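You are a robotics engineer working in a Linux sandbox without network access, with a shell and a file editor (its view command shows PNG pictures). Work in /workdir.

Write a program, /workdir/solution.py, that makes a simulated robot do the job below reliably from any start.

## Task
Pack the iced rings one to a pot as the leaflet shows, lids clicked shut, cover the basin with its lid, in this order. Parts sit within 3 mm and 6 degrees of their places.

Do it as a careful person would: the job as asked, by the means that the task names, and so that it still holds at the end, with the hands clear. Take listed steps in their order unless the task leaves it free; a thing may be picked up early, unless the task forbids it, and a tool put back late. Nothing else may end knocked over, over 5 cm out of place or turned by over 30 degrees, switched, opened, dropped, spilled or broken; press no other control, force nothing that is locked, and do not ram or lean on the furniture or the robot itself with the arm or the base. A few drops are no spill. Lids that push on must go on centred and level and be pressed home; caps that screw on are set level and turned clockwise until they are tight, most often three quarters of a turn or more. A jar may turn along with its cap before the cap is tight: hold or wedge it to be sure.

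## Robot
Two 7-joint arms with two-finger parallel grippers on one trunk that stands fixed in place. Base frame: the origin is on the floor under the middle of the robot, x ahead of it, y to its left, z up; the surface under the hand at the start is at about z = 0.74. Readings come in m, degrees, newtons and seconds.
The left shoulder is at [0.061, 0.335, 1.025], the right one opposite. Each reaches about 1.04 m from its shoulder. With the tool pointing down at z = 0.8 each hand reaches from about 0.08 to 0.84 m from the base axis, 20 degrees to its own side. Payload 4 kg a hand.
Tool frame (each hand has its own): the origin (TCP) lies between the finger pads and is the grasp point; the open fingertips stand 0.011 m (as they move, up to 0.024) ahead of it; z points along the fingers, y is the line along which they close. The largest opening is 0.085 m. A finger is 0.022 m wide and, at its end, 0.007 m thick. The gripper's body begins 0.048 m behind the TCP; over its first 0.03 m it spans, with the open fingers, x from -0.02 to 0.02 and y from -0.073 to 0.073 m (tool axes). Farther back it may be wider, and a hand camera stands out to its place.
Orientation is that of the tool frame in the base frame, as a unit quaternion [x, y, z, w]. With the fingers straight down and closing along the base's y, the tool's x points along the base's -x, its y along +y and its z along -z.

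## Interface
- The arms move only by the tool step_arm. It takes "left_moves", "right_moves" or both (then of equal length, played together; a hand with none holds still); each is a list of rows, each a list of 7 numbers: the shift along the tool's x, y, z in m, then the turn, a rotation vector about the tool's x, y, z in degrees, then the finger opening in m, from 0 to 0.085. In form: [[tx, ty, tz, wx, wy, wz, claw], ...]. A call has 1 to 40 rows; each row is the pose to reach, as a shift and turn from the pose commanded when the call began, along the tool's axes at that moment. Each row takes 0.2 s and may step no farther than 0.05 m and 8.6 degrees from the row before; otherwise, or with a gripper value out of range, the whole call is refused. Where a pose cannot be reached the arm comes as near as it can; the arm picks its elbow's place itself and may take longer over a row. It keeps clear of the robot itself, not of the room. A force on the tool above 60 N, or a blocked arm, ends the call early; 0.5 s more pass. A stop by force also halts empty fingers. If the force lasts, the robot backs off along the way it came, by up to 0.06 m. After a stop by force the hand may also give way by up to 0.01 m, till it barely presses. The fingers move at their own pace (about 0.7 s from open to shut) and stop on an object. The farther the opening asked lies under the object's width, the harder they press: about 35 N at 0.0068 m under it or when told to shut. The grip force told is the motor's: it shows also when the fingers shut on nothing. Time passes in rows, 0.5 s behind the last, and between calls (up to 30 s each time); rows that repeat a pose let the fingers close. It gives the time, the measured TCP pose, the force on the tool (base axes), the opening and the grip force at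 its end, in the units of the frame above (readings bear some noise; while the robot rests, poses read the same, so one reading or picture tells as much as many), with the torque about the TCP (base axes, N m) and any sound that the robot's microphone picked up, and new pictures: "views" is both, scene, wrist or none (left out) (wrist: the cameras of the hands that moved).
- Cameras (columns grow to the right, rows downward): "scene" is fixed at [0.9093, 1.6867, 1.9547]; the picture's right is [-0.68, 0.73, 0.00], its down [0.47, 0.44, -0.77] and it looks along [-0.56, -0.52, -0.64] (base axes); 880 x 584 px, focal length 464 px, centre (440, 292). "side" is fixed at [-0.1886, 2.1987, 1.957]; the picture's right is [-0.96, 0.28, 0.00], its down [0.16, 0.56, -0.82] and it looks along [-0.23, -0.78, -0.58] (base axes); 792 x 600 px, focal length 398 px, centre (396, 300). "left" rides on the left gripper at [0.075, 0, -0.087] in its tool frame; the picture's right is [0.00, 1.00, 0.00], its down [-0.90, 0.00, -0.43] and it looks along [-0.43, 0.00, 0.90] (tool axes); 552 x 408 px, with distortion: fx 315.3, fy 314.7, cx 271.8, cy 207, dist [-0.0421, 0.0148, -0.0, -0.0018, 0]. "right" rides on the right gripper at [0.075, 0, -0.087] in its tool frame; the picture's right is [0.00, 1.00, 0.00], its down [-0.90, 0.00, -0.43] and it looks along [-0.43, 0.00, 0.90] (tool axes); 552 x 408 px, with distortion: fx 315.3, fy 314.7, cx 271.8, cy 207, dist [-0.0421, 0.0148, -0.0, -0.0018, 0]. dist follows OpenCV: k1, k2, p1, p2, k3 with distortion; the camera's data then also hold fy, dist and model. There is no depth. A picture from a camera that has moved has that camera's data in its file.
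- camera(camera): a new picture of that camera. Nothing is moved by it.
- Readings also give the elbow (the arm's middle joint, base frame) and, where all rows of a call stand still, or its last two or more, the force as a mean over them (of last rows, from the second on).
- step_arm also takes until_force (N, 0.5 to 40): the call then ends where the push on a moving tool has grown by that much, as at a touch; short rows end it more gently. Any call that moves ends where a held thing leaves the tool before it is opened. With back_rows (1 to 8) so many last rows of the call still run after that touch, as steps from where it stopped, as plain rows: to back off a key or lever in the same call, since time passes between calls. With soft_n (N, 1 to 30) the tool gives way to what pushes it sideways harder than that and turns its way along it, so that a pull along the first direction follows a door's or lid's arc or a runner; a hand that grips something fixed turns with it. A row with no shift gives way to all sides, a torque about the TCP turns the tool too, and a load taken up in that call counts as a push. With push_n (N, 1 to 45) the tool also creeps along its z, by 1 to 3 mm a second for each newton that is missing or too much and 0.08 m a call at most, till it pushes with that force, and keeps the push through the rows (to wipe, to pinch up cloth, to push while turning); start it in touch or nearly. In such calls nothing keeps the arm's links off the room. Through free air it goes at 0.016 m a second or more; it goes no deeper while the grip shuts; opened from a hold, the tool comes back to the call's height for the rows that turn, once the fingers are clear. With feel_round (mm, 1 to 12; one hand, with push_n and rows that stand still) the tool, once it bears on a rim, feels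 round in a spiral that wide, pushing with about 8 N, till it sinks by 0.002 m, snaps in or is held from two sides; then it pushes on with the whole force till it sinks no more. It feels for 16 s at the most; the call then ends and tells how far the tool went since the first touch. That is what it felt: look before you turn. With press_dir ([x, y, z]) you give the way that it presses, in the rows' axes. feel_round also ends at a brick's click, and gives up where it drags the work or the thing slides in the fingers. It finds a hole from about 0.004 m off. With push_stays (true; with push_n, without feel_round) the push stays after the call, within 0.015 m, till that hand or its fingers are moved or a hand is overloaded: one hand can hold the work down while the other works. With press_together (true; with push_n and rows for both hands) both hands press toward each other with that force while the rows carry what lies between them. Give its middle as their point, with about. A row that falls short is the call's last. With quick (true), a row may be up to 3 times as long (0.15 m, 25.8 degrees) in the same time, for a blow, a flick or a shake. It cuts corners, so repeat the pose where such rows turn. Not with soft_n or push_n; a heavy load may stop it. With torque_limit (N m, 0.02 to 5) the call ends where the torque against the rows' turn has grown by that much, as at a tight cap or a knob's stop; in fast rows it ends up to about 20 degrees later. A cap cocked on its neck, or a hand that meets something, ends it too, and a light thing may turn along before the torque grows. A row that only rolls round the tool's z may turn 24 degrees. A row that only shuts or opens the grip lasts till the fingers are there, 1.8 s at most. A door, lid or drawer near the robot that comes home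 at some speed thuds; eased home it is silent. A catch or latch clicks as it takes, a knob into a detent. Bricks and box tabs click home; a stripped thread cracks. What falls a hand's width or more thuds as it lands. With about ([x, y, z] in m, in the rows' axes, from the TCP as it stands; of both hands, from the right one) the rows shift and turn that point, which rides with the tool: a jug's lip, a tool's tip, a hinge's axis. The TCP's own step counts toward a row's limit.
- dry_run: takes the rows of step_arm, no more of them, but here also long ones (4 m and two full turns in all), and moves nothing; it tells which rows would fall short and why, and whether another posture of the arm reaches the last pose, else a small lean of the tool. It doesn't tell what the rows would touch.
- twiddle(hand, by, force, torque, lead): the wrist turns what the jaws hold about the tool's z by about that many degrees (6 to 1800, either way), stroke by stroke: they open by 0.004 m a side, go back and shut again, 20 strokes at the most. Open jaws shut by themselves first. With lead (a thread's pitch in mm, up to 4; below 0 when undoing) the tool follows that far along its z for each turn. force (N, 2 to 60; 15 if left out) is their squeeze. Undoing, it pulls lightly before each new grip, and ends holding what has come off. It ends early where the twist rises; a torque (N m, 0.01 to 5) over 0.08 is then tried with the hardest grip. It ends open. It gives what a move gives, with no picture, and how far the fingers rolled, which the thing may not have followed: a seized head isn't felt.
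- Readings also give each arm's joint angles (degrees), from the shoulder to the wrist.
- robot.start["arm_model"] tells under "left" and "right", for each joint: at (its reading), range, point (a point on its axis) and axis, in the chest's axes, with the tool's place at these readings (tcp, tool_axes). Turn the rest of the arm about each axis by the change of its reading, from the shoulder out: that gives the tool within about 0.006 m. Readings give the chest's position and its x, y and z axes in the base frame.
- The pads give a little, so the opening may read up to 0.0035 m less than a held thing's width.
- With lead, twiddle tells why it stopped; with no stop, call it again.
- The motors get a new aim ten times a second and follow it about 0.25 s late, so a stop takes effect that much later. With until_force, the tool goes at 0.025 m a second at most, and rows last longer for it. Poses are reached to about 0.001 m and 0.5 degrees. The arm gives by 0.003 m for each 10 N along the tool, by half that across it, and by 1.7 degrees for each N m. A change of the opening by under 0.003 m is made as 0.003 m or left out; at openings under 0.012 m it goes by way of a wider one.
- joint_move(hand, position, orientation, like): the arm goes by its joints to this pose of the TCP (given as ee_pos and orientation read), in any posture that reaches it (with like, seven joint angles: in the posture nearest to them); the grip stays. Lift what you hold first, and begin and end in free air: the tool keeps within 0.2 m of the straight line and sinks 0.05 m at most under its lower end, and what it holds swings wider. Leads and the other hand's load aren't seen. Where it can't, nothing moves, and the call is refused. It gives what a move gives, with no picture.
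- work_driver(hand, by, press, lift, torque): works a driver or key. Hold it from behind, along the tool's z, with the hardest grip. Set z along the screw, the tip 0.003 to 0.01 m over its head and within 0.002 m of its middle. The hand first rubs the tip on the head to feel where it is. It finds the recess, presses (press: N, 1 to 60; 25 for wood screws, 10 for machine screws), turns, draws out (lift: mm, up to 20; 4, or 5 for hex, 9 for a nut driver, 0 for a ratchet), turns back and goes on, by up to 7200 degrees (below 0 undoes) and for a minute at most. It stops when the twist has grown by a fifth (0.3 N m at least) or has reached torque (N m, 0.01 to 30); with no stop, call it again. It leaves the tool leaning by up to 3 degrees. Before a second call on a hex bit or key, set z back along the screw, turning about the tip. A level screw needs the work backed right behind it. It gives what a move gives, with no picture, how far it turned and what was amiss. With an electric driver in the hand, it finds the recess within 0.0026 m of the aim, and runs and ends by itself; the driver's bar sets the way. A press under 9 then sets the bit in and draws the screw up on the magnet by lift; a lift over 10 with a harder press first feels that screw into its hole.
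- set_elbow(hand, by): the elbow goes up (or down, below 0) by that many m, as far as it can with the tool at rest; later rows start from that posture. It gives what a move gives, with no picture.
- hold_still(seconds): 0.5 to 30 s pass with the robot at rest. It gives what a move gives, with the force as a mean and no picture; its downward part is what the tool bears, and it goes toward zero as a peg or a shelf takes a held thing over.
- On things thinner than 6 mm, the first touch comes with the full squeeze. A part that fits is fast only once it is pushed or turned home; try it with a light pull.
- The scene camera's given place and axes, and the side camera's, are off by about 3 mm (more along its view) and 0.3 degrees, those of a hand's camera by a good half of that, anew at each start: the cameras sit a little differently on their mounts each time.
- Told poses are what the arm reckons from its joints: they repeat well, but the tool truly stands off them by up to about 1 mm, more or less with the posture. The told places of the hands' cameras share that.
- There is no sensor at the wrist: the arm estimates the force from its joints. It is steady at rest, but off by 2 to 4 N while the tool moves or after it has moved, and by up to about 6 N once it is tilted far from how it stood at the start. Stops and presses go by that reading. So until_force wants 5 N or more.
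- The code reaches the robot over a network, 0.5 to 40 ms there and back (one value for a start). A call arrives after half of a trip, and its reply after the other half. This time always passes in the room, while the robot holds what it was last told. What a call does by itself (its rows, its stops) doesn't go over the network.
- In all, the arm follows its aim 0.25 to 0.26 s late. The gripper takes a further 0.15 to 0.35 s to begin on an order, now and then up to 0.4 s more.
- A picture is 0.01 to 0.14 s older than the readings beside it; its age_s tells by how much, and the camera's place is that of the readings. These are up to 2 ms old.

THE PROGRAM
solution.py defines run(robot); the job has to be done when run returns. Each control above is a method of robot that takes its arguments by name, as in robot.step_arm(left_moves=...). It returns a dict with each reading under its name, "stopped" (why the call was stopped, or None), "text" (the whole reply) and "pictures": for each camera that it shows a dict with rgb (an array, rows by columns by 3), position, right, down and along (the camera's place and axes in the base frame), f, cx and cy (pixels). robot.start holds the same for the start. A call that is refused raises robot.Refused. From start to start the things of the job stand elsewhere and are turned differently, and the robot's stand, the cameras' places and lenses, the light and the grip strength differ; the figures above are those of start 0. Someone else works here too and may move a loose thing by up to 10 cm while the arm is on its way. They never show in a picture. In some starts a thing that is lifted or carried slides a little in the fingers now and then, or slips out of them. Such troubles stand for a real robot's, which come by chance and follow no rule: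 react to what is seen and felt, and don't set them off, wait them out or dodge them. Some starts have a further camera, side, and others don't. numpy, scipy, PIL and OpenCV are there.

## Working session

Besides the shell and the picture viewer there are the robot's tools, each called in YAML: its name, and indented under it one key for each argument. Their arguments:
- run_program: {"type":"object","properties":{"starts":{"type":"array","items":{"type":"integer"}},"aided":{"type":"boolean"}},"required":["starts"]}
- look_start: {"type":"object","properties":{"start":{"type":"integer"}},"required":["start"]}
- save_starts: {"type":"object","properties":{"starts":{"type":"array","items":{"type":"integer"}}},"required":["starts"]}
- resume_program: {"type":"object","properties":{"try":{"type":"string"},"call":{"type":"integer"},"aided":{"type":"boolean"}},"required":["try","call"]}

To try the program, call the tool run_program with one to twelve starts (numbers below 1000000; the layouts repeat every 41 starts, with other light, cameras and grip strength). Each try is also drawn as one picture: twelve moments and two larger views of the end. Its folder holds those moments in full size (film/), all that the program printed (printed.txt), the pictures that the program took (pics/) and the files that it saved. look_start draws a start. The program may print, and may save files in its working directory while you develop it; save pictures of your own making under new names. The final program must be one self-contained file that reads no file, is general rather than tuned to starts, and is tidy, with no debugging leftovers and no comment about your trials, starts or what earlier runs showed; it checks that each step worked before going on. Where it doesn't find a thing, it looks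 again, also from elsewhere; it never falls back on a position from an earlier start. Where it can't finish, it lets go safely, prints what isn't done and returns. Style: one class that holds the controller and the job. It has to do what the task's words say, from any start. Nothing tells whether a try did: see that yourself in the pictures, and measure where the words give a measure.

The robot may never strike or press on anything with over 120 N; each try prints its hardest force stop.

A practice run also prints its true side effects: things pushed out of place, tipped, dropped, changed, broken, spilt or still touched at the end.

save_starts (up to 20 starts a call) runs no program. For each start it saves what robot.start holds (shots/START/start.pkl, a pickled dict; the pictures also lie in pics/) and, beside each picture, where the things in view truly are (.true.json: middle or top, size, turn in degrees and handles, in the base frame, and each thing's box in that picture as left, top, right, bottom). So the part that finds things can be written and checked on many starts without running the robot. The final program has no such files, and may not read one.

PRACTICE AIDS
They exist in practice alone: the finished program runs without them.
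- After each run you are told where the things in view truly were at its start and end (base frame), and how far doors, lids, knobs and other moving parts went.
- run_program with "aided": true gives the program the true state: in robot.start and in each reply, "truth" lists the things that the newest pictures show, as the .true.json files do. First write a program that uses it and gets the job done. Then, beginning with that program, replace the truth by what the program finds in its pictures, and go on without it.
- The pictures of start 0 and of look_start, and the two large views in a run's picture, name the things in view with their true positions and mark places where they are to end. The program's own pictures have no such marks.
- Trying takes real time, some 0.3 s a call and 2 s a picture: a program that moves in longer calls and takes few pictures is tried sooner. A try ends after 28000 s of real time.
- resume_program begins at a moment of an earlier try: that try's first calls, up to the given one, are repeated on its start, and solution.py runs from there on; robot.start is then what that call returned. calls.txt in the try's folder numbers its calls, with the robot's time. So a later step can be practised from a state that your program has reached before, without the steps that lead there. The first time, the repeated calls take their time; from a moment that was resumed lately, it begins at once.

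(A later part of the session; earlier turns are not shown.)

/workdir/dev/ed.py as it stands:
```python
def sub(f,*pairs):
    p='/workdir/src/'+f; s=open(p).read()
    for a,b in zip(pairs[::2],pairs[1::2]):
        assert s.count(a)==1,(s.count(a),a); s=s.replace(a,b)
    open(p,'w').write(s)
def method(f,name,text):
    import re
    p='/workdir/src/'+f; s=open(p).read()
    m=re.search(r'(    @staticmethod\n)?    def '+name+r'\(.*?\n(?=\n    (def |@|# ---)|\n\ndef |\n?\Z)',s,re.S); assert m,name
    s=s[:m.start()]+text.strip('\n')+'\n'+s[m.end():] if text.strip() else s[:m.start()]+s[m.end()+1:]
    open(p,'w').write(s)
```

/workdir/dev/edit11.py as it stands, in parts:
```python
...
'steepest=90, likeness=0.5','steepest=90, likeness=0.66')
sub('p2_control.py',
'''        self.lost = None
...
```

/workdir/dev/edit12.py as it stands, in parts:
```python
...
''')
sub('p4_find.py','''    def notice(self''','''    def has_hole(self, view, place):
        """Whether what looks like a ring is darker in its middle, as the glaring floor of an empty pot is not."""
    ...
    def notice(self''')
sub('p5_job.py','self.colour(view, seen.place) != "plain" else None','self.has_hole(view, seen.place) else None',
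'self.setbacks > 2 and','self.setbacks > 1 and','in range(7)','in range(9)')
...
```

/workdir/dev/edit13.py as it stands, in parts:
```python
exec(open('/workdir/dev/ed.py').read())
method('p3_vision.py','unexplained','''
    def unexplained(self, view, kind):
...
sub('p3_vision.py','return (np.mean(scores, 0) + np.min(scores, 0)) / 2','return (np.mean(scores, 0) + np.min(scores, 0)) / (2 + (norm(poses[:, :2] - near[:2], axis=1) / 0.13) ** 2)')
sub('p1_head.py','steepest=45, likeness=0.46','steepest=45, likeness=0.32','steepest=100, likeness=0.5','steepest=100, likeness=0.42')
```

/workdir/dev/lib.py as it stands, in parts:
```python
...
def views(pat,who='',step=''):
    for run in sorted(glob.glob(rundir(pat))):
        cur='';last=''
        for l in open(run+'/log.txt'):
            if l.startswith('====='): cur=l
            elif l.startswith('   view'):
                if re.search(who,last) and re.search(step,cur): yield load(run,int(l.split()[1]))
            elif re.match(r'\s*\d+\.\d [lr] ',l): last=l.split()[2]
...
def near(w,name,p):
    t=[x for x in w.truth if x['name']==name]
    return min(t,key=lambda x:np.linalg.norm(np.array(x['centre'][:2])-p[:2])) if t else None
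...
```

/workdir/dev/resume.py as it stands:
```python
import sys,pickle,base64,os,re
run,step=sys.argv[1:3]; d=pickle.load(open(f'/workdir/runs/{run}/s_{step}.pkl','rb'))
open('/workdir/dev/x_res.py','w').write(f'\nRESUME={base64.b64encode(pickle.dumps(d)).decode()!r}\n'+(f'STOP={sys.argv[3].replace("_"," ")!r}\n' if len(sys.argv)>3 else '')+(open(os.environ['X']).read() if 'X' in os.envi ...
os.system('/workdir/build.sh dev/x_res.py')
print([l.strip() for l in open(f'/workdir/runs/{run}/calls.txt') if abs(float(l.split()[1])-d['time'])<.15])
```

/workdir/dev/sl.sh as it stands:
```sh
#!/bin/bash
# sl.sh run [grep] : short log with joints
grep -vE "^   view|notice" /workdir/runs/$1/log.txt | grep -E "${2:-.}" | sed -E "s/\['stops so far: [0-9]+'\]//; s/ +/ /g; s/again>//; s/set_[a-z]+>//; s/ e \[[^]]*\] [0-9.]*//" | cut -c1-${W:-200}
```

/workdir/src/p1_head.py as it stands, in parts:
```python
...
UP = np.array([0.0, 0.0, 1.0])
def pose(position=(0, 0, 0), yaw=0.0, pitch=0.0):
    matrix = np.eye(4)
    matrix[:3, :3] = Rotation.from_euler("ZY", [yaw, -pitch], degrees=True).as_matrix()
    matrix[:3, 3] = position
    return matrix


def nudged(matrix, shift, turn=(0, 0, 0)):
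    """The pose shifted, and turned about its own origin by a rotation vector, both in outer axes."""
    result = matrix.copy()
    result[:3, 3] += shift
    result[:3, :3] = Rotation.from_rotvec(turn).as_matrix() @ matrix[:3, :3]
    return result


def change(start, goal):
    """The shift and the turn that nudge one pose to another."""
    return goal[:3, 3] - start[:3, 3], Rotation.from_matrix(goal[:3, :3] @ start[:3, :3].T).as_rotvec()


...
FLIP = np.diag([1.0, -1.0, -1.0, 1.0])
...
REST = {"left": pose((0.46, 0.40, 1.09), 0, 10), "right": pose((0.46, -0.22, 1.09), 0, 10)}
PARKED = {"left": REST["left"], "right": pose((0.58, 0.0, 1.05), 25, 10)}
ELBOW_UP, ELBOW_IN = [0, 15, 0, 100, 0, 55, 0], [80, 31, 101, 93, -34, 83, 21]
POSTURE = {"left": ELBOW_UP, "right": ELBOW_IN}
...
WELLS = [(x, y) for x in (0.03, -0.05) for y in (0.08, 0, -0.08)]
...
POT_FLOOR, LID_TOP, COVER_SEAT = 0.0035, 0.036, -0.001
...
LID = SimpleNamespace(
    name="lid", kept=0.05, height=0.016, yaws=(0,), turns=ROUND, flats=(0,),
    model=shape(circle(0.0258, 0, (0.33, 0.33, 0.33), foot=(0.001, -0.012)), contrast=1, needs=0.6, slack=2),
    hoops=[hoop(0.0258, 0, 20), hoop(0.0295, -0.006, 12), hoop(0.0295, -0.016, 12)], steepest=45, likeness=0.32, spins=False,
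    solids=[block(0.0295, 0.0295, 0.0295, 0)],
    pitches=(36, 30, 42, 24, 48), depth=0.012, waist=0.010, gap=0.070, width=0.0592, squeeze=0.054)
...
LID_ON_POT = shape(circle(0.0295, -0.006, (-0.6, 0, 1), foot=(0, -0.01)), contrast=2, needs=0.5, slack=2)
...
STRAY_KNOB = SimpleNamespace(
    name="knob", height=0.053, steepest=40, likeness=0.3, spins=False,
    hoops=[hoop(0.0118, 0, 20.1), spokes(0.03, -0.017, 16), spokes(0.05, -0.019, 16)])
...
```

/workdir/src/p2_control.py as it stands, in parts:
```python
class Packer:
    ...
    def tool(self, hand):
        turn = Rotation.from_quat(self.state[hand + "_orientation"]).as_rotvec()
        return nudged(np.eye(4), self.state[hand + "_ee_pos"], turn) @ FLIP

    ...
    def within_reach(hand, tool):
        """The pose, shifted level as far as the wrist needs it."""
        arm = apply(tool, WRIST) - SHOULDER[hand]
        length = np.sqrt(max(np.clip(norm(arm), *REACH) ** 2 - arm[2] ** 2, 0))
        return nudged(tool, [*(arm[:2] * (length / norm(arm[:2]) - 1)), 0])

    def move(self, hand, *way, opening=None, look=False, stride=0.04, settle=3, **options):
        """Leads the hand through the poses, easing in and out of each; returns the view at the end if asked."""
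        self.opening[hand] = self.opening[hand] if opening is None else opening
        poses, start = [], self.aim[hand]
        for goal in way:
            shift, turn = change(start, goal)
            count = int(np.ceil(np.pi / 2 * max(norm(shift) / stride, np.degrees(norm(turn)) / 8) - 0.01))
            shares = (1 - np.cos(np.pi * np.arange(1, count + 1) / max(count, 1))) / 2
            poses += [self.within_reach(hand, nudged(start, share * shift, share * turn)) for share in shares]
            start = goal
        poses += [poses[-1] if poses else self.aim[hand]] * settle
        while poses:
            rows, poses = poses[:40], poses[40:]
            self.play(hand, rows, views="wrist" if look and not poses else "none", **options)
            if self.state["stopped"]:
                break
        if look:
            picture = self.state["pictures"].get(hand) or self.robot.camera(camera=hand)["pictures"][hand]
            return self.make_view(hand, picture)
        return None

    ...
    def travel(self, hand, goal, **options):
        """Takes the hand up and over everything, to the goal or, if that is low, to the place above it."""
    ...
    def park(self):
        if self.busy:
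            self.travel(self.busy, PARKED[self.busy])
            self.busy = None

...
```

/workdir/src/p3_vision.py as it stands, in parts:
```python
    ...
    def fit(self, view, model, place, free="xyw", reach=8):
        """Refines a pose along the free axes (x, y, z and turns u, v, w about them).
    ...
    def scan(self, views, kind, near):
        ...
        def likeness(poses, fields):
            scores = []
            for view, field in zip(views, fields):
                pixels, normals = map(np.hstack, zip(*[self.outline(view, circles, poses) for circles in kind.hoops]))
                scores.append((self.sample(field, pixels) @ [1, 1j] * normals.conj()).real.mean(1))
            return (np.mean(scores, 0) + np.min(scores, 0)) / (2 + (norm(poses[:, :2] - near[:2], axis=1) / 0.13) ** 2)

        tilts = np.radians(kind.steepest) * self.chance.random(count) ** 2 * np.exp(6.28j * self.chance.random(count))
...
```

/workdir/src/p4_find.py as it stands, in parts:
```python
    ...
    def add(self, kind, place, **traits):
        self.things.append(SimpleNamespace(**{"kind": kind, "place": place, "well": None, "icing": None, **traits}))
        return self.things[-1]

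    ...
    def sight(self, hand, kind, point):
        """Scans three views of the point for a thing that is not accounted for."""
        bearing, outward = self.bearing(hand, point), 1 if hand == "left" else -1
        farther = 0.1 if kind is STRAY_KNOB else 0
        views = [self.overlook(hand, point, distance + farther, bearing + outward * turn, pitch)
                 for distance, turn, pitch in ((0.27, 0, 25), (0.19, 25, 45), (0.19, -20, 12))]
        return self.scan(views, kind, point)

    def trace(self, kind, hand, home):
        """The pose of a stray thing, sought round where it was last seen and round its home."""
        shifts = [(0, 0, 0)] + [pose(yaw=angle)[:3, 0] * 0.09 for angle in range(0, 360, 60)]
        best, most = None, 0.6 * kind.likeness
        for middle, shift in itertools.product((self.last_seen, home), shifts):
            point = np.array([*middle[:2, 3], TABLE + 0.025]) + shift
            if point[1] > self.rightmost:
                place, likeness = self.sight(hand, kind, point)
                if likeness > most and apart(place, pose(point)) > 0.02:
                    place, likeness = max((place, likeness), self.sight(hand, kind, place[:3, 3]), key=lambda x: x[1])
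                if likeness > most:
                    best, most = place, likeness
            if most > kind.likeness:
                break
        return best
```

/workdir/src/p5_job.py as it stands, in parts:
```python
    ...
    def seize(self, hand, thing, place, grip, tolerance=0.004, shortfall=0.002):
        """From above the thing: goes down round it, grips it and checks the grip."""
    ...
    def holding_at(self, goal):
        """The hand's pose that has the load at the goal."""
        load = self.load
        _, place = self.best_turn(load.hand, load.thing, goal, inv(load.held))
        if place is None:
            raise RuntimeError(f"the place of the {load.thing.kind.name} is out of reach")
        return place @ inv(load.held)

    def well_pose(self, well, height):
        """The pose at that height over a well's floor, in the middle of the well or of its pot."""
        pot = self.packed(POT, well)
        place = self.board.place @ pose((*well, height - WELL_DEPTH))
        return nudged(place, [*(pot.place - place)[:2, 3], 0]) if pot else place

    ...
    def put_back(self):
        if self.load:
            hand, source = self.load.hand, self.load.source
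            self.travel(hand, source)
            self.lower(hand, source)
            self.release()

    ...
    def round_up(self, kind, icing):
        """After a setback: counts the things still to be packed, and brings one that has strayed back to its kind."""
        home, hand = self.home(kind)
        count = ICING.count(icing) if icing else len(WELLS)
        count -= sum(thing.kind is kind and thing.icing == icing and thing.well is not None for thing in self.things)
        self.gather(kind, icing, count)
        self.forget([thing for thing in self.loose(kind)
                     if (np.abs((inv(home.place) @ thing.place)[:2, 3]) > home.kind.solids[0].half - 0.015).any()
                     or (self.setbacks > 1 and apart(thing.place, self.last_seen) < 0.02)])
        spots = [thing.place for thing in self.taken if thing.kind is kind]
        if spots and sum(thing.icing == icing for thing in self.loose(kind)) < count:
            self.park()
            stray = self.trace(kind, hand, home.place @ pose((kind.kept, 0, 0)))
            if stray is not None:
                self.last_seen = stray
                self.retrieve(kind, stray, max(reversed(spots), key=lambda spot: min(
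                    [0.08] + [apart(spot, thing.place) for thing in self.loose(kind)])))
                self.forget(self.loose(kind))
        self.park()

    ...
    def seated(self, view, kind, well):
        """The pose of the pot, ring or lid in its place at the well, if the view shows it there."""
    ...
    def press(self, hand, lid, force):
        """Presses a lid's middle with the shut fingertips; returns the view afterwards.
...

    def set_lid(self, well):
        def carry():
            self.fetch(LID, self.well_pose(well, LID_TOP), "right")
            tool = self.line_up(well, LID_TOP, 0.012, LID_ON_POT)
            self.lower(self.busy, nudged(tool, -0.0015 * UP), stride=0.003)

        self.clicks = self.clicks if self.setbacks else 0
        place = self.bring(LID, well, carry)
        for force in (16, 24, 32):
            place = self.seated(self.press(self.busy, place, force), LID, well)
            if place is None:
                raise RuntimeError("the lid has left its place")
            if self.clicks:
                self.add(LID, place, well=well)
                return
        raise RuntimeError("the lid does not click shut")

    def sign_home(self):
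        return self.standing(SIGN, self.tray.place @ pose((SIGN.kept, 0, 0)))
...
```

```bash
cd /workdir && W=250 dev/sl.sh 035_start42 | grep -B9 -A3 -m1 "fell short" | sed -E 's/bring>round_up>//' | cut -c1-240; echo; W=170 dev/sl.sh 035_start45 | awk '/===== fill pot 1/{f=1} /===== fill pot 2/{exit} f' | grep -E "plan|!!!!|take|seize|SCAN|DROP" | sed -E 's/bring>(round_up|carry)>//; s/q \[[^]]*\] ey [-0-9.]*//' | head -40
```

```text
1603.1 l trace>sight>overlook>travel n11 p [0.5063 0.2775 0.8481] y25 pi45 F [1.9, 0.3, 2.4] w 0.0847 0.0 q [ 80 64 81 138 61 -31 -121] ey -0.04 
1606.7 l trace>sight>overlook>travel n15 p [0.5004 0.3414 0.8475] y-21 pi12 F [-0.3, -1.0, 0.8] w 0.0847 0.1 q [ 43 50 79 117 110 -64 -91] ey 0.11 
 SCAN 223 ring 0.35 [0.57 0.254 0.782] tilt 72 off 88 err [-101. 114. 9.] true tilt 0 t 14
1619.2 l trace>sight>overlook>travel n9 p [0.5641 0.3308 0.9127] y-0 pi25 F [0.7, -1.1, 0.8] w 0.0847 0.0 q [ 52 49 87 116 103 -60 -112] ey 0.09 
1622.0 l trace>sight>overlook>travel n11 p [0.5553 0.3024 0.848 ] y24 pi45 F [3.0, 1.4, 2.8] w 0.0847 0.0 q [ 71 68 84 132 64 -38 -122] ey -0.04 
1625.5 l trace>sight>overlook>travel n15 p [0.5898 0.3416 0.8483] y-21 pi12 F [0.7, -1.0, 0.7] w 0.0847 0.1 q [ 37 58 78 100 108 -72 -101] ey 0.12 
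 SCAN 226 ring 0.40 [0.666 0.409 0.78 ] tilt 71 off 92 err [ -8. 267. 22.] true tilt 0 t 15
 plan left ring [0.671 0.14 ] yaw 40 pitch 10 clear 0.8 tilt 0 spin 40 z 0.776 t 0.1
1636.5 l retrieve>travel n16 p [0.6497 0.1892 0.848 ] y25 pi11 F [0.9, 0.2, 0.4] w 0.0467 0.1 q [ 51 80 101 79 97 -92 -175] ey 0.01 ['left hand out of reach, approached as far as the arm can: row 9 (row 9: joint 7 at its end (1 is at t
!!!! RuntimeError('the left hand fell short')
1638.0 l recover n3 p [0.6497 0.1894 0.848 ] y25 pi11 F [1.0, 0.2, 0.2] w 0.0566 0.2 q [ 51 80 101 79 97 -92 -175] ey 0.01 
1640.5 l recover>travel n6 p [0.6499 0.1901 0.8784] y24 pi11 F [0.9, -0.5, 0.7] w 0.0566 0.0 q [ 50 81 107 77 95 -98 -175] ey 0.02 
 unfold left [ 50 81 107 77 95 -98 -175] [-14 6 -3 93 -2 71 11] 11.5 None

 plan left ring [0.561 0.215] yaw 60 pitch 18 clear -5.1 tilt 0 spin 60 z 0.751 t 0.3
 plan left ring [0.557 0.214] yaw 60 pitch 12 clear -5.1 tilt 0 spin 60 z 0.751 t 0.3
1115.7 l fetch>take>lower n19 p [0.5567 0.2137 0.7952] y60 pi12 F [1.4, 0.7, 3.8] w 0.0468 0.1  
 fit RING take ok sup 0.75 sh 1.00 [0.5573 0.2144 0.751 ] y-0.0 d [0.1 0.1 0. ] err [-2.7 -0.6] top 0.772 tilt 154
1118.2 l fetch>take>seize>lower n11 p [0.5569 0.2125 0.7768] y60 pi12 F [0.0, 0.6, 2.6] w 0.0468 0.4  ["stopped in row 9 (le
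!!!! RuntimeError('something is in the way at the ring')
 plan left ring [0.559 0.215] yaw 60 pitch 12 clear -5.1 tilt 0 spin 60 z 0.751 t 0.2
1164.7 l fetch>take>lower n19 p [0.5567 0.2128 0.7951] y60 pi12 F [0.5, 1.2, 0.3] w 0.0468 0.1  
 fit RING take ok sup 0.75 sh 1.00 [0.5574 0.2144 0.751 ] y-0.0 d [0.3 0.1 0. ] err [-2.6 -0.6] top 0.772 tilt 154
1167.0 l fetch>take>seize>lower n11 p [0.557 0.2128 0.777 ] y60 pi12 F [1.0, 0.7, 1.9] w 0.0473 0.4  ["stopped in row 8 (lef
!!!! RuntimeError('something is in the way at the ring')
 SCAN 153 ring 0.66 [0.559 0.217 0.755] tilt 19 off 2 err [-1. 2. 0.] true tilt 155 t 7
 SCAN 156 ring 0.63 [0.559 0.216 0.758] tilt 14 off 90 err [-1. 1. 3.] true tilt 155 t 8
 SCAN 159 ring 0.55 [0.559 0.214 0.754] tilt 25 off 91 err [-1. -1. -1.] true tilt 155 t 11
 SCAN 162 ring 0.51 [0.559 0.215 0.756] tilt 28 off 90 err [-1. -0. 1.] true tilt 155 t 12
 SCAN 165 ring 0.41 [0.557 0.215 0.757] tilt 25 off 89 err [-3. -0. 2.] true tilt 155 t 7
 SCAN 168 ring 0.44 [0.559 0.216 0.756] tilt 26 off 92 err [-1. 1. 1.] true tilt 155 t 7
 SCAN 171 ring 0.43 [0.607 0.052 0.77 ] tilt 69 off 85 err [-12. 48. 12.] true tilt 0 t 8
 SCAN 174 ring 0.58 [0.558 0.215 0.755] tilt 26 off 71 err [-2. -0. -0.] true tilt 155 t 11
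 SCAN 177 ring 0.59 [0.558 0.215 0.756] tilt 30 off 96 err [-2. -0. 1.] true tilt 155 t 16
 SCAN 180 ring 0.50 [0.648 0.332 0.769] tilt 84 off 73 err [ 53. 110. 19.] true tilt 0 t 9
 SCAN 183 ring 0.33 [0.445 0.328 0.741] tilt 75 off 56 err [-9. 41. -9.] true tilt 0 t 12
 SCAN 186 ring 0.30 [0.455 0.288 0.757] tilt 45 off 11 err [1. 1. 7.] true tilt 0 t 15
 SCAN 189 ring 0.54 [0.558 0.217 0.756] tilt 17 off 69 err [-2. 2. 1.] true tilt 155 t 12
 SCAN 192 ring 0.70 [0.558 0.216 0.755] tilt 25 off 25 err [-2. 1. 0.] true tilt 155 t 10
 SCAN 195 ring 0.70 [0.557 0.216 0.755] tilt 22 off 1 err [-3. 1. 0.] true tilt 155 t 11
 plan left ring [0.558 0.216] yaw -60 pitch 60 clear -4.7 tilt 0 spin -60 z 0.755 t 0.1
1470.9 l retrieve>seize>lower n25 p [0.551 0.2286 0.7703] y-60 pi60 F [-2.3, 2.5, 3.9] w 0.0473 0.0  
1472.5 l retrieve>seize n3 p [0.551 0.2283 0.7703] y-60 pi60 F [-1.9, 1.0, 3.2] w 0.034 0.0  
!!!! RuntimeError('the ring is not properly in the fingers')
 SCAN 201 ring 0.78 [0.562 0.209 0.751] tilt 7 off 8 err [-0. 0. 1.] true tilt 180 t 10
 plan left ring [0.562 0.209] yaw -60 pitch 60 clear -5.5 tilt 0 spin -60 z 0.751 t 0.1
1550.6 l retrieve>seize>lower n26 p [0.554 0.2216 0.7663] y-60 pi60 F [0.5, 3.5, 2.9] w 0.0473 0.0  
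1552.3 l retrieve>seize n3 p [0.554 0.2216 0.7664] y-60 pi60 F [0.5, 3.4, 3.2] w 0.0353 4.2  
DROP ring [0.619 0.277 0.824]
!!!! RuntimeError('the load has left the fingers')
 SCAN 207 ring 0.85 [0.6 0.28 0.75] tilt 2 off 18 err [-2. 1. 0.] true tilt 180 t 9
 plan left ring [0.6 0.28] yaw 60 pitch 30 clear 7.0 tilt 0 spin 60 z 0.750 t 0.1
1635.1 l retrieve>seize>lower n25 p [0.5986 0.2765 0.7705] y60 pi30 F [-0.2, 1.0, 2.3] w 0.0473 0.1  
1636.6 l retrieve>seize n3 p [0.5986 0.2762 0.7695] y60 pi30 F [0.7, 0.2, 2.2] w 0.0359 6.0  
```

```bash
cd /workdir && python3 - <<'E'
import sys; sys.path.insert(0,'dev')
from ed import *
sub('p2_control.py','''        poses, start = [], self.aim[hand]
        for goal in way:
            shift, turn = change(start, goal)
            count = int(np.ceil(np.pi / 2 * max(norm(shift) / stride, np.degrees(norm(turn)) / 8) - 0.01))
            shares = (1 - np.cos(np.pi * np.arange(1, count + 1) / max(count, 1))) / 2
            poses += [self.within_reach(hand, nudged(start, share * shift, share * turn)) for share in shares]
            start = goal
        poses += [poses[-1] if poses else self.aim[hand]] * settle
''','''        poses = [self.aim[hand]]
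        for start, goal in zip([self.aim[hand], *way], way):
            shift, turn = change(start, goal)
            count = int(np.ceil(np.pi / 2 * max(norm(shift) / stride, np.degrees(norm(turn)) / 8) - 0.01))
            for share in (1 - np.cos(np.pi * np.arange(1, count + 1) / max(count, 1))) / 2:
                row = self.within_reach(hand, nudged(start, share * shift, share * turn))
                step = change(poses[-1], row)[0]
                parts = int(norm(step) / 0.048) + 1
                poses += [nudged(row, -step * left / parts) for left in reversed(range(parts))]
        poses = poses[1:] + poses[-1:] * settle
''')
sub('p3_vision.py','''            return (np.mean(scores, 0) + np.min(scores, 0)) / (2 + (norm(poses[:, :2] - near[:2], axis=1) / 0.13) ** 2)
''','''            oddness = norm(np.c_[(poses[:, :2] - near[:2]) / 0.13, poses[:, 3:5] / 1.8], axis=1)
            return (np.mean(scores, 0) + np.min(scores, 0)) / (2 + oddness ** 2)
''')
sub('p4_find.py','''        farther = 0.1 if kind is STRAY_KNOB else 0
''','''        farther = 0.1 if kind is STRAY_KNOB else 0
        self.park()
''','''            if most > kind.likeness:
                break
        return best''','''            if most > kind.likeness:
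                break
        self.park()
        return best''')
sub('p5_job.py','''            self.park()
            stray = self.trace(''','''            stray = self.trace(''',
'''        for force in (16, 24, 32):
            place = self.seated(self.press(self.busy, place, force), LID, well)
''','''        for force in (16, 24, 32):
            view = self.press(self.busy, place, force)
            place = self.seated(view, LID, well)
''','''                return
        raise RuntimeError("the lid does not click shut")
''','''                return
        rim = self.fit(view, LID_ON_POT, nudged(place, 0.01 * UP), "xy")
        if rim.support < 0.8:  # Upside down, the lid shows no grey rim.
            self.turn_over(pose([*rim.place[:2, 3], place[2, 3] + 0.005]), well)
        raise RuntimeError("the lid does not click shut")
''','''    def set_lid(self, well):
''','''    def turn_over(self, place, well):
        """Takes a lid off its pot and passes it to the left hand, which grips it from the other side and lays it on."""
        plan = self.plan([self.add(LID, place)], None, "right")
        self.travel("right", plan.place @ plan.grip, opening=LID.gap)
        self.seize("right", plan.thing, plan.place, plan.grip)
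        self.travel("right", PARKED["right"])
        self.move("right", PASSING @ inv(self.load.held))
        load, grip = self.load, self.grip(LID, 36, -90)
        turned = self.tool("right") @ load.held @ pose(-LID.height * UP) @ FLIP
        self.load = None
        self.move("left", turned @ pose(0.07 * UP) @ grip, opening=LID.gap)
        self.move("left", turned @ grip, stride=0.006, until_force=7)
        self.move("left", opening=LID.squeeze)
        self.move("right", opening=LID.gap)
        self.load, load.hand, load.held = load, "left", inv(grip)
        load.source = self.holding_at(self.well_pose(well, LID_TOP))
        self.move("left", turned @ pose(0.07 * UP) @ grip, REST["left"])
        self.put_back()

    def set_lid(self, well):
''')
sub('p1_head.py','''ELBOW_UP, ELBOW_IN =''','''PASSING = pose((0.58, 0.12, 1.02), 90, 90) @ pose(yaw=-135)
ELBOW_UP, ELBOW_IN =''')
E
W=170 dev/sl.sh 035_start44 | awk '/===== shut pot 6/{f=1} f' | grep -E "!!!!|LID_ON_POT|SCAN" | tail -22; tail -3 runs/035_start44/calls.txt
cat > dev/t_up.py <<'E'
exec(open('/workdir/dev/lib.py').read())
for pat,st in (('035_start44','shut pot [56]'),('024_start34','shut pot [234]')):
  for P,w in list(views(pat,'press$',st))[::3]:
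    well=WELLS[int(w.step[-1])-1]; g=P.well_pose(well,LID_TOP); t=near(w,'pot lid',g[:3,3]); out=''
    for dz in (0,.005,.01):
        s=P.fit(w,LID_ON_POT,nudged(g,dz*UP),'xy'); out+=f' {s.support:.2f} {((s.place[:2,3]-t["centre"][:2])*1e3).round(1)}'
    print(w.name,t['tilt'],out,'pot',((g[:2,3]-t["centre"][:2])*1e3).round(1))
E
python3 dev/t_up.py
```

```text
 fit LID_ON_POT seated ok sup 0.60 sh 1.00 [ 0.6279 -0.018 0.783 ] y-0.9 d [0.1 0.8 0. ] 
!!!! RuntimeError('the lid does not click shut')
 fit LID_ON_POT seated ok sup 0.62 sh 1.00 [ 0.6284 -0.0185 0.783 ] y-0.9 d [0.5 0.5 0. ] 
 fit LID_ON_POT seated ok sup 0.63 sh 1.00 [ 0.6283 -0.0185 0.783 ] y-0.9 d [0.5 0.5 0. ] 
 fit LID_ON_POT seated ok sup 0.62 sh 1.00 [ 0.6279 -0.0193 0.783 ] y-0.9 d [0.7 0.4 0. ] 
 fit LID_ON_POT seated ok sup 0.60 sh 1.00 [ 0.6285 -0.0197 0.783 ] y-0.9 d [0.6 0.3 0. ] 
!!!! RuntimeError('the lid does not click shut')
 fit LID_ON_POT seated ok sup 0.60 sh 1.00 [ 0.6281 -0.0198 0.783 ] y-0.9 d [0.5 0.3 0. ] 
 fit LID_ON_POT seated ok sup 0.58 sh 1.00 [ 0.6284 -0.0196 0.783 ] y-0.9 d [0.7 0.2 0. ] 
 fit LID_ON_POT seated ok sup 0.58 sh 1.00 [ 0.6284 -0.0197 0.783 ] y-0.9 d [0.5 0.2 0. ] 
 fit LID_ON_POT seated ok sup 0.60 sh 1.00 [ 0.6283 -0.0196 0.783 ] y-0.9 d [0.3 0.1 0. ] 
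!!!! RuntimeError('the lid does not click shut')
 fit LID_ON_POT seated ok sup 0.60 sh 1.00 [ 0.6285 -0.0198 0.783 ] y-0.9 d [ 0.4 -0.1 0. ] 
 fit LID_ON_POT seated ok sup 0.62 sh 1.00 [ 0.628 -0.0201 0.783 ] y-0.9 d [ 0.6 -0.1 0. ] 
 fit LID_ON_POT seated ok sup 0.63 sh 1.00 [ 0.6271 -0.0198 0.783 ] y-0.9 d [-0.7 0.2 0. ] 
 fit LID_ON_POT seated ok sup 0.62 sh 1.00 [ 0.628 -0.0198 0.783 ] y-0.9 d [-0.3 -0.3 0. ] 
!!!! RuntimeError('the lid does not click shut')
 fit LID_ON_POT seated ok sup 0.63 sh 1.00 [ 0.6279 -0.0196 0.783 ] y-0.9 d [-0.3 -0.3 0. ] 
 fit LID_ON_POT seated ok sup 0.62 sh 1.00 [ 0.6273 -0.0198 0.783 ] y-0.9 d [-0.5 -0.2 0. ] 
 fit LID_ON_POT seated ok sup 0.63 sh 1.00 [ 0.627 -0.0198 0.783 ] y-0.9 d [-0.8 -0.1 0. ] 
 fit LID_ON_POT seated ok sup 0.63 sh 1.00 [ 0.6275 -0.0199 0.783 ] y-0.9 d [-0.5 -0.4 0. ] 
!!!! RuntimeError('the lid does not click shut')
900 2623.0 s step_arm
901 2625.6 s step_arm
902 2629.0 s step_arm
44/v241 shut pot 5 0  1.00 [-76.8  81.6] 0.53 [-76.2  82.6] 0.38 [-75.   83.1] pot [-77.5  81.6]
44/v287 shut pot 6 0  0.80 [-79.2   3.3] 0.73 [-79.1   2.9] 0.53 [-78.3   4. ] pot [-80.1   2.3]
44/v291 shut pot 6 0  0.60 [-79.    2.9] 0.60 [-75.5   3.2] 0.72 [-77.8   5.1] pot [-79.    2.2]
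44/v295 shut pot 6 0  0.63 [-79.    1.6] 0.57 [-75.9   1.7] 0.68 [-78.    3.9] pot [-79.8   1.3]
44/v299 shut pot 6 0  0.60 [-78.7   1.4] 0.58 [-75.8   1.8] 0.67 [-77.9   4. ] pot [-79.1   1.1]
44/v303 shut pot 6 0  0.63 [-79.3   1.5] 0.60 [-77.6   5.1] 0.70 [-77.8   3.4] pot [-79.2   1.1]
44/v307 shut pot 6 0  0.62 [-79.6   1.2] 0.62 [-78.2   5.1] 0.67 [-78.3   3.3] pot [-79.3   1.3]
34/v119 shut pot 2 0  1.00 [  1.2 -80.1] 0.53 [  2.5 -79.6] 0.37 [  3.6 -79.1] pot [  0.7 -80.5]
34/v172 shut pot 3 180  0.62 [-3.1 -0.6] 0.73 [-2.2 -0.7] 0.53 [-0.8 -0.8] pot [-3.4 -1.3]
34/v176 shut pot 3 180  0.60 [-1.9 -1. ] 0.53 [-1.8  1.5] 0.57 [-1.   0.3] pot [-3.1 -1.1]
34/v180 shut pot 3 180  0.65 [-1.8 -0.4] 0.50 [-2.   2.2] 0.58 [-1.3  1. ] pot [-3.1  0.1]
34/v184 shut pot 3 180  0.67 [-1.2 -1.4] 0.55 [-1.3  1.2] 0.55 [-0.8  0.1] pot [-3.2 -0.9]
34/v227 shut pot 4 180  0.62 [-1.7 -2.5] 0.75 [-1.3 -2. ] 0.53 [-0.2 -1.1] pot [-2.1 -3.4]
34/v259 shut pot 4 180  0.67 [-3.5 -1.6] 0.73 [-2.4 -1.2] 0.62 [-0.8 -0.4] pot [-2.1 -1.7]
34/v328 shut pot 4 180  0.65 [-3.2 -0.3] 0.73 [-2.1  0. ] 0.53 [-0.8 -0.1] pot [-3.  -1.4]
```

```bash
cd /workdir && python3 - <<'E'
import sys; sys.path.insert(0,'dev')
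from ed import *
sub('p5_job.py','''        rim = self.fit(view, LID_ON_POT, nudged(place, 0.01 * UP), "xy")
        if rim.support < 0.8:  # Upside down, the lid shows no grey rim.
            self.turn_over(pose([*rim.place[:2, 3], place[2, 3] + 0.005]), well)
''','''        if self.fit(view, LID_ON_POT, place, "xy").support < 0.8:  # Upside down, a lid shows no grey rim.
            rim = self.fit(view, LID_ON_POT, nudged(place, 0.01 * UP), "xy").place
            self.turn_over(nudged(rim, -0.005 * UP), well)
''')
E
cat > dev/x_again.py <<'E'

_A = Packer
class Packer(_A):
    def persist(s, name, step):
        first = name == s.skip
        def again():
            if first and not s.setbacks: raise RuntimeError("resumed")
            step()
        return super().persist(name, again)
E
X=dev/x_again.py python3 dev/resume.py 035_start44 shut_pot_6 set_the_sign_up
```

```text
1497 solution.py
['671 1976.7 s step_arm']
```

resume_program:
  try: "035_start44"
  call: 902
  aided: true

```text
start 44: the program ran to its end; ended at 5906 s after 781 calls; force stops 0; side effects: pot lid is still touched; picture: runs/036_start44/film.png
truly, at the start (base frame, m): filling board middle [0.679, 0.06, 0.748], turned -91.0 degrees; biscuit pot middle [0.408, -0.174, 0.756], turned 167.0 degrees; iced ring middle [0.55, 0.422, 0.75], turned -1.0 degrees; biscuit pot middle [0.429, -0.271, 0.756], turned -8.0 degrees; iced ring middle [0.488, 0.32, 0.75], turned 49.0 degrees; biscuit pot middle [0.414, -0.343, 0.756], turned -95.0 degrees; iced ring middle [0.549, 0.37, 0.75], turned 99.0 degrees; biscuit pot middle [0.508, -0.179, 0.756], turned -95.0 degrees; iced ring middle [0.491, 0.476, 0.75], turned 149.0 degrees; biscuit pot middle [0.5, -0.264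, 0.756], turned -95.0 degrees; iced ring middle [0.548, 0.318, 0.75], turned -161.0 degrees; biscuit pot middle [0.497, -0.333, 0.756], turned 87.0 degrees; iced ring middle [0.49, 0.424, 0.75], turned -111.0 degrees; flavour sign middle [0.72, -0.284, 0.774], turned -95.0 degrees; pot lid middle [0.587, -0.186, 0.752], turned -95.0 degrees; pot lid middle [0.579, -0.271, 0.752], turned -95.0 degrees
truly, at the end (base frame, m): filling board middle [0.68, 0.059, 0.748], turned -90.0 degrees; biscuit pot middle [0.631, 0.139, 0.759], turned -137.0 degrees; iced ring middle [0.63, 0.059, 0.758], turned -64.0 degrees; biscuit pot middle [0.631, 0.06, 0.759], turned -13.0 degrees; iced ring middle [0.71, 0.06, 0.758], turned 53.0 degrees; biscuit pot middle [0.63, -0.021, 0.759], turned -71.0 degrees; iced ring middle [0.633, 0.141, 0.758], turned 82.0 degrees; biscuit pot middle [0.711, 0.14, 0.759], turned -73.0 degrees; iced ring middle [0.708, -0.022, 0.758], turned 44.0 degrees; biscuit pot middle [0.709, -0.021, 0.759], turned -69.0 degrees; iced ring middle [0.71, 0.139, 0.758], turned -122.0 degrees; biscuit pot middle [0.71, 0.059, 0.759], turned 76.0 degrees; iced ring middle [0.629, -0.022, 0.758], turned -139.0 degrees; flavour sign middle [0.72, -0.287, 0.774], turned -95.0 degrees; pot lid middle [0.709, -0.021, 0.774], turned -144.0 degrees; pot lid middle [0.711, 0.14, 0.774], turned -65.0 degrees
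shut pot 6: resumed
shut pot 6: the load has left the fingers
shut pot 6: the lid is not properly in the fingers
shut pot 6: the lid is not properly in the fingers
shut pot 6: something is in the way at the lid
shut pot 6: something is in the way at the lid
shut pot 6: the lid is not properly in the fingers
shut pot 6: the lid is not properly in the fingers
shut pot 6: the lid is not properly in the fingers
Not done: shut pot 6, set the sign up, cover the basin.
```

```bash
cd /workdir; W=250 dev/sl.sh 036_start44 | awk '/turn_over/{f=1} f{print; n++} n>22{exit}' | sed -E 's/bring>round_up>//; s/turn_over/T/' | cut -c1-230; W=150 dev/sl.sh 036_start44 "SCAN|plan|!!!!" | head -40
```

```text
2678.1 r T>travel n7 p [ 0.6262 -0.021 0.8483] y29 pi36 F [-0.1, 0.6, 2.3] w 0.0704 0.1 q [ 58 48 48 103 -94 31 79] ey -0.06 
2682.2 r T>seize>lower n18 p [ 0.6264 -0.0211 0.798 ] y29 pi36 F [-3.3, -0.2, 4.7] w 0.0704 0.1 q [ 58 54 47 104 -107 33 89] ey -0.04 
2684.3 r T>seize n3 p [ 0.6263 -0.021 0.798 ] y29 pi36 F [-3.2, -0.2, 7.5] w 0.0592 21.2 q [ 58 55 48 105 -109 33 91] ey -0.04 
2687.8 r T>travel n15 p [ 0.5797 -0.0004 1.0499] y25 pi10 F [-2.9, 0.2, 1.4] w 0.0592 20.3 q [ 60 47 70 58 -47 89 18] ey -0.07 
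2693.4 r T n25 p [0.5782 0.1098 1.0219] y-90 pi-34 F [-2.0, 2.8, 4.8] w 0.0592 21.6 q [ 61 41 54 107 -119 64 -8] ey -0.09 
2698.9 l T n25 p [0.5779 0.2156 1.0179] y-90 pi35 F [-1.4, 2.6, -1.8] w 0.0704 0.0 q [-34 68 -21 109 -91 95 125] ey 0.56 
2703.9 l T n22 p [0.578 0.1458 1.0178] y-90 pi35 F [0.8, 2.4, -0.7] w 0.0704 0.2 q [-28 69 -25 112 -98 92 132] ey 0.52 
2705.7 l T n3 p [0.5781 0.1459 1.0176] y-90 pi35 F [1.9, 2.5, -0.4] w 0.0583 17.1 q [-28 69 -25 112 -98 92 132] ey 0.52 
2707.2 r T n3 p [0.5782 0.1098 1.0221] y-90 pi-35 F [-2.5, 2.9, 4.6] w 0.07 0.2 q [ 61 41 54 107 -118 64 -9] ey -0.09 
2713.3 l T n28 p [0.46 0.3999 1.0904] y-0 pi10 F [1.3, 2.0, -0.7] w 0.0583 16.5 q [-14 6 -3 93 -2 71 12] ey 0.35 
2719.0 r T>put_back>travel>engage>park>travel n26 p [0.58 0.0003 1.0497] y25 pi10 F [-2.0, 1.0, 0.7] w 0.07 0.0 q [ 60 47 70 57 -47 90 17] ey -0.07 
!!!! RuntimeError('the load has left the fingers')
2720.3 r recover n4 p [0.58 0.0003 1.0497] y25 pi10 F [-2.1, 0.1, 0.9] w 0.0799 0.1 q [ 60 47 70 57 -47 90 17] ey -0.07 
2722.0 r recover>travel n6 p [0.5797 0. 1.0792] y25 pi10 F [-2.1, 0.3, 1.4] w 0.0799 0.1 q [ 58 46 69 51 -46 94 15] ey -0.08 
2723.7 r park>travel n6 p [0.5796 0.0001 1.0499] y25 pi10 F [-2.5, 0.7, 2.3] w 0.0799 0.1 q [ 60 47 70 58 -47 89 18] ey -0.06 
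 unfold left [-14 6 -3 93 -2 71 12] [-14 6 -3 93 -2 71 12] 0.7 None
 unfold right [ 60 47 70 58 -47 89 18] [ 81 29 99 93 -32 82 19] 2.3 None
2730.6 r bring>inspect>overlook>travel n17 p [ 0.5769 -0.0486 0.8471] y29 pi33 F [-3.0, 0.8, 3.5] w 0.0851 0.0 q [ 62 45 53 112 -94 33 81] ey -0.07 
 fit BOARD still_there ok sup 1.00 sh 0.43 [0.6791 0.0602 0.757 ] y-0.9 d [0.2 0.3 0. ] err [0.1 0.2] top 0.757 tilt 0
 fit POT see_pot ok sup 0.63 sh 1.00 [ 0.6281 -0.0198 0.772 ] y-0.9 d [-0.1 -0.4 0. ] err [0.1 0.2] top 0.772 tilt 0
 fit LID_ON_POT seated NO sup 0.30 sh 1.00 [ 0.6237 -0.0186 0.783 ] y-0.9 d [-4.3 1.2 0. ] 
2734.2 r gather>find_again>find>overlook>travel>engage>park>travel n14 p [ 0.5801 -0.0004 1.0496] y25 pi10 F [-2.0, 1.5, 1.9] w 0.0851 0.2 q [ 60 47 72 57 -48 90 18] ey -0.06 
 unfold left [-14 6 -3 93 -2 71 12] [-14 6 -3 93 -2 71 12] 0.7 None
!!!! RuntimeError('resumed')
 plan right lid [ 0.629 -0.02 ] yaw 29 pitch 36 clear 10.5 tilt 0 spin 29 z 0.788 t 0.0
!!!! RuntimeError('the load has left the fingers')
 SCAN 12 lid 0.21 [ 0.611 -0.034 0.76 ] tilt 18 off 47 err [-96. -13. -14.] true tilt 0 t 8
 SCAN 15 lid 0.22 [ 0.612 -0.035 0.764] tilt 8 off 3 err [-95. -14. -10.] true tilt 0 t 8
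 SCAN 18 lid 0.18 [ 0.766 -0.011 0.764] tilt 45 off 98 err [ 59. 10. -10.] true tilt 0 t 9
 SCAN 21 lid 0.17 [0.621 0.146 0.776] tilt 12 off 68 err [-90. 6. 2.] true tilt 0 t 9
 SCAN 24 lid 0.15 [0.558 0.058 0.783] tilt 39 off 32 err [-149. 79. 9.] true tilt 0 t 11
 SCAN 27 lid 0.16 [ 0.562 -0.01 0.764] tilt 45 off 74 err [-145. 11. -10.] true tilt 0 t 8
 SCAN 30 lid 0.17 [ 0.609 -0.038 0.767] tilt 26 off 86 err [-98. -17. -7.] true tilt 0 t 10
 SCAN 33 lid 0.20 [ 0.61 -0.037 0.764] tilt 27 off 44 err [-97. -16. -10.] true tilt 0 t 10
 SCAN 36 lid 0.13 [ 0.639 -0.374 0.793] tilt 43 off 102 err [ -68. -353. 19.] true tilt 0 t 9
 SCAN 39 lid 0.17 [ 0.725 -0.185 0.75 ] tilt 9 off 96 err [ 18. -164. -24.] true tilt 0 t 9
 SCAN 42 lid 0.17 [ 0.715 -0.176 0.765] tilt 27 off 66 err [ 8. -155. -9.] true tilt 0 t 8
 SCAN 45 lid 0.14 [ 0.566 -0.161 0.758] tilt 28 off 38 err [-141. -140. -16.] true tilt 0 t 12
 SCAN 48 lid 0.15 [ 0.546 -0.373 0.785] tilt 45 off 100 err [-161. -352. 11.] true tilt 0 t 10
 SCAN 51 lid 0.14 [ 0.578 -0.383 0.746] tilt 11 off 33 err [-129. -362. -28.] true tilt 0 t 8
 SCAN 54 lid 0.19 [ 0.71 -0.399 0.745] tilt 9 off 73 err [ 3. -378. -29.] true tilt 0 t 8
 plan right lid [ 0.612 -0.035] yaw 40 pitch 10 clear 5.0 tilt 0 spin 40 z 0.772 t 0.1
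!!!! RuntimeError('the lid is not properly in the fingers')
 SCAN 64 lid 0.22 [ 0.612 -0.035 0.764] tilt 13 off 1 err [-95. -14. -10.] true tilt 0 t 10
 SCAN 67 lid 0.22 [ 0.705 -0.019 0.74 ] tilt 30 off 17 err [ -2. 2. -34.] true tilt 0 t 10
 SCAN 70 lid 0.19 [0.769 0.04 0.758] tilt 45 off 114 err [ 62. 61. -16.] true tilt 0 t 8
 SCAN 73 lid 0.15 [0.564 0.053 0.771] tilt 43 off 11 err [-143. 74. -3.] true tilt 0 t 9
 SCAN 76 lid 0.18 [ 0.608 -0.034 0.768] tilt 24 off 88 err [-99. -13. -6.] true tilt 0 t 9
 SCAN 79 lid 0.17 [ 0.607 -0.04 0.763] tilt 26 off 83 err [-100. -19. -11.] true tilt 0 t 9
 SCAN 82 lid 0.18 [ 0.726 -0.175 0.753] tilt 16 off 94 err [ 19. -154. -21.] true tilt 0 t 10
 SCAN 85 lid 0.13 [ 0.632 -0.379 0.784] tilt 45 off 105 err [ -75. -358. 10.] true tilt 0 t 8
 SCAN 88 lid 0.17 [ 0.727 -0.186 0.751] tilt 18 off 95 err [ 20. -165. -23.] true tilt 0 t 9
 SCAN 91 lid 0.16 [ 0.713 -0.175 0.766] tilt 27 off 65 err [ 6. -154. -8.] true tilt 0 t 9
 SCAN 94 lid 0.14 [ 0.563 -0.163 0.763] tilt 24 off 36 err [-144. -142. -11.] true tilt 0 t 9
 SCAN 97 lid 0.15 [ 0.546 -0.37 0.789] tilt 45 off 97 err [-161. -349. 15.] true tilt 0 t 10
 SCAN 100 lid 0.15 [ 0.578 -0.386 0.762] tilt 18 off 34 err [-129. -365. -12.] true tilt 0 t 8
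 SCAN 103 lid 0.20 [ 0.711 -0.402 0.741] tilt 12 off 75 err [ 4. -381. -33.] true tilt 0 t 9
 plan right lid [ 0.612 -0.035] yaw 30 pitch 20 clear 4.6 tilt 0 spin 30 z 0.772 t 0.1
!!!! RuntimeError('the lid is not properly in the fingers')
 SCAN 113 lid 0.20 [ 0.613 -0.036 0.766] tilt 16 off 4 err [-96. -15. -8.] true tilt 0 t 9
 SCAN 116 lid 0.21 [ 0.703 -0.021 0.751] tilt 33 off 14 err [ -6. 0. -23.] true tilt 0 t 9
 SCAN 119 lid 0.18 [0.762 0.039 0.774] tilt 43 off 107 err [53. 60. 0.] true tilt 0 t 10
 SCAN 122 lid 0.15 [0.565 0.041 0.767] tilt 40 off 2 err [-144. 62. -7.] true tilt 0 t 9
```

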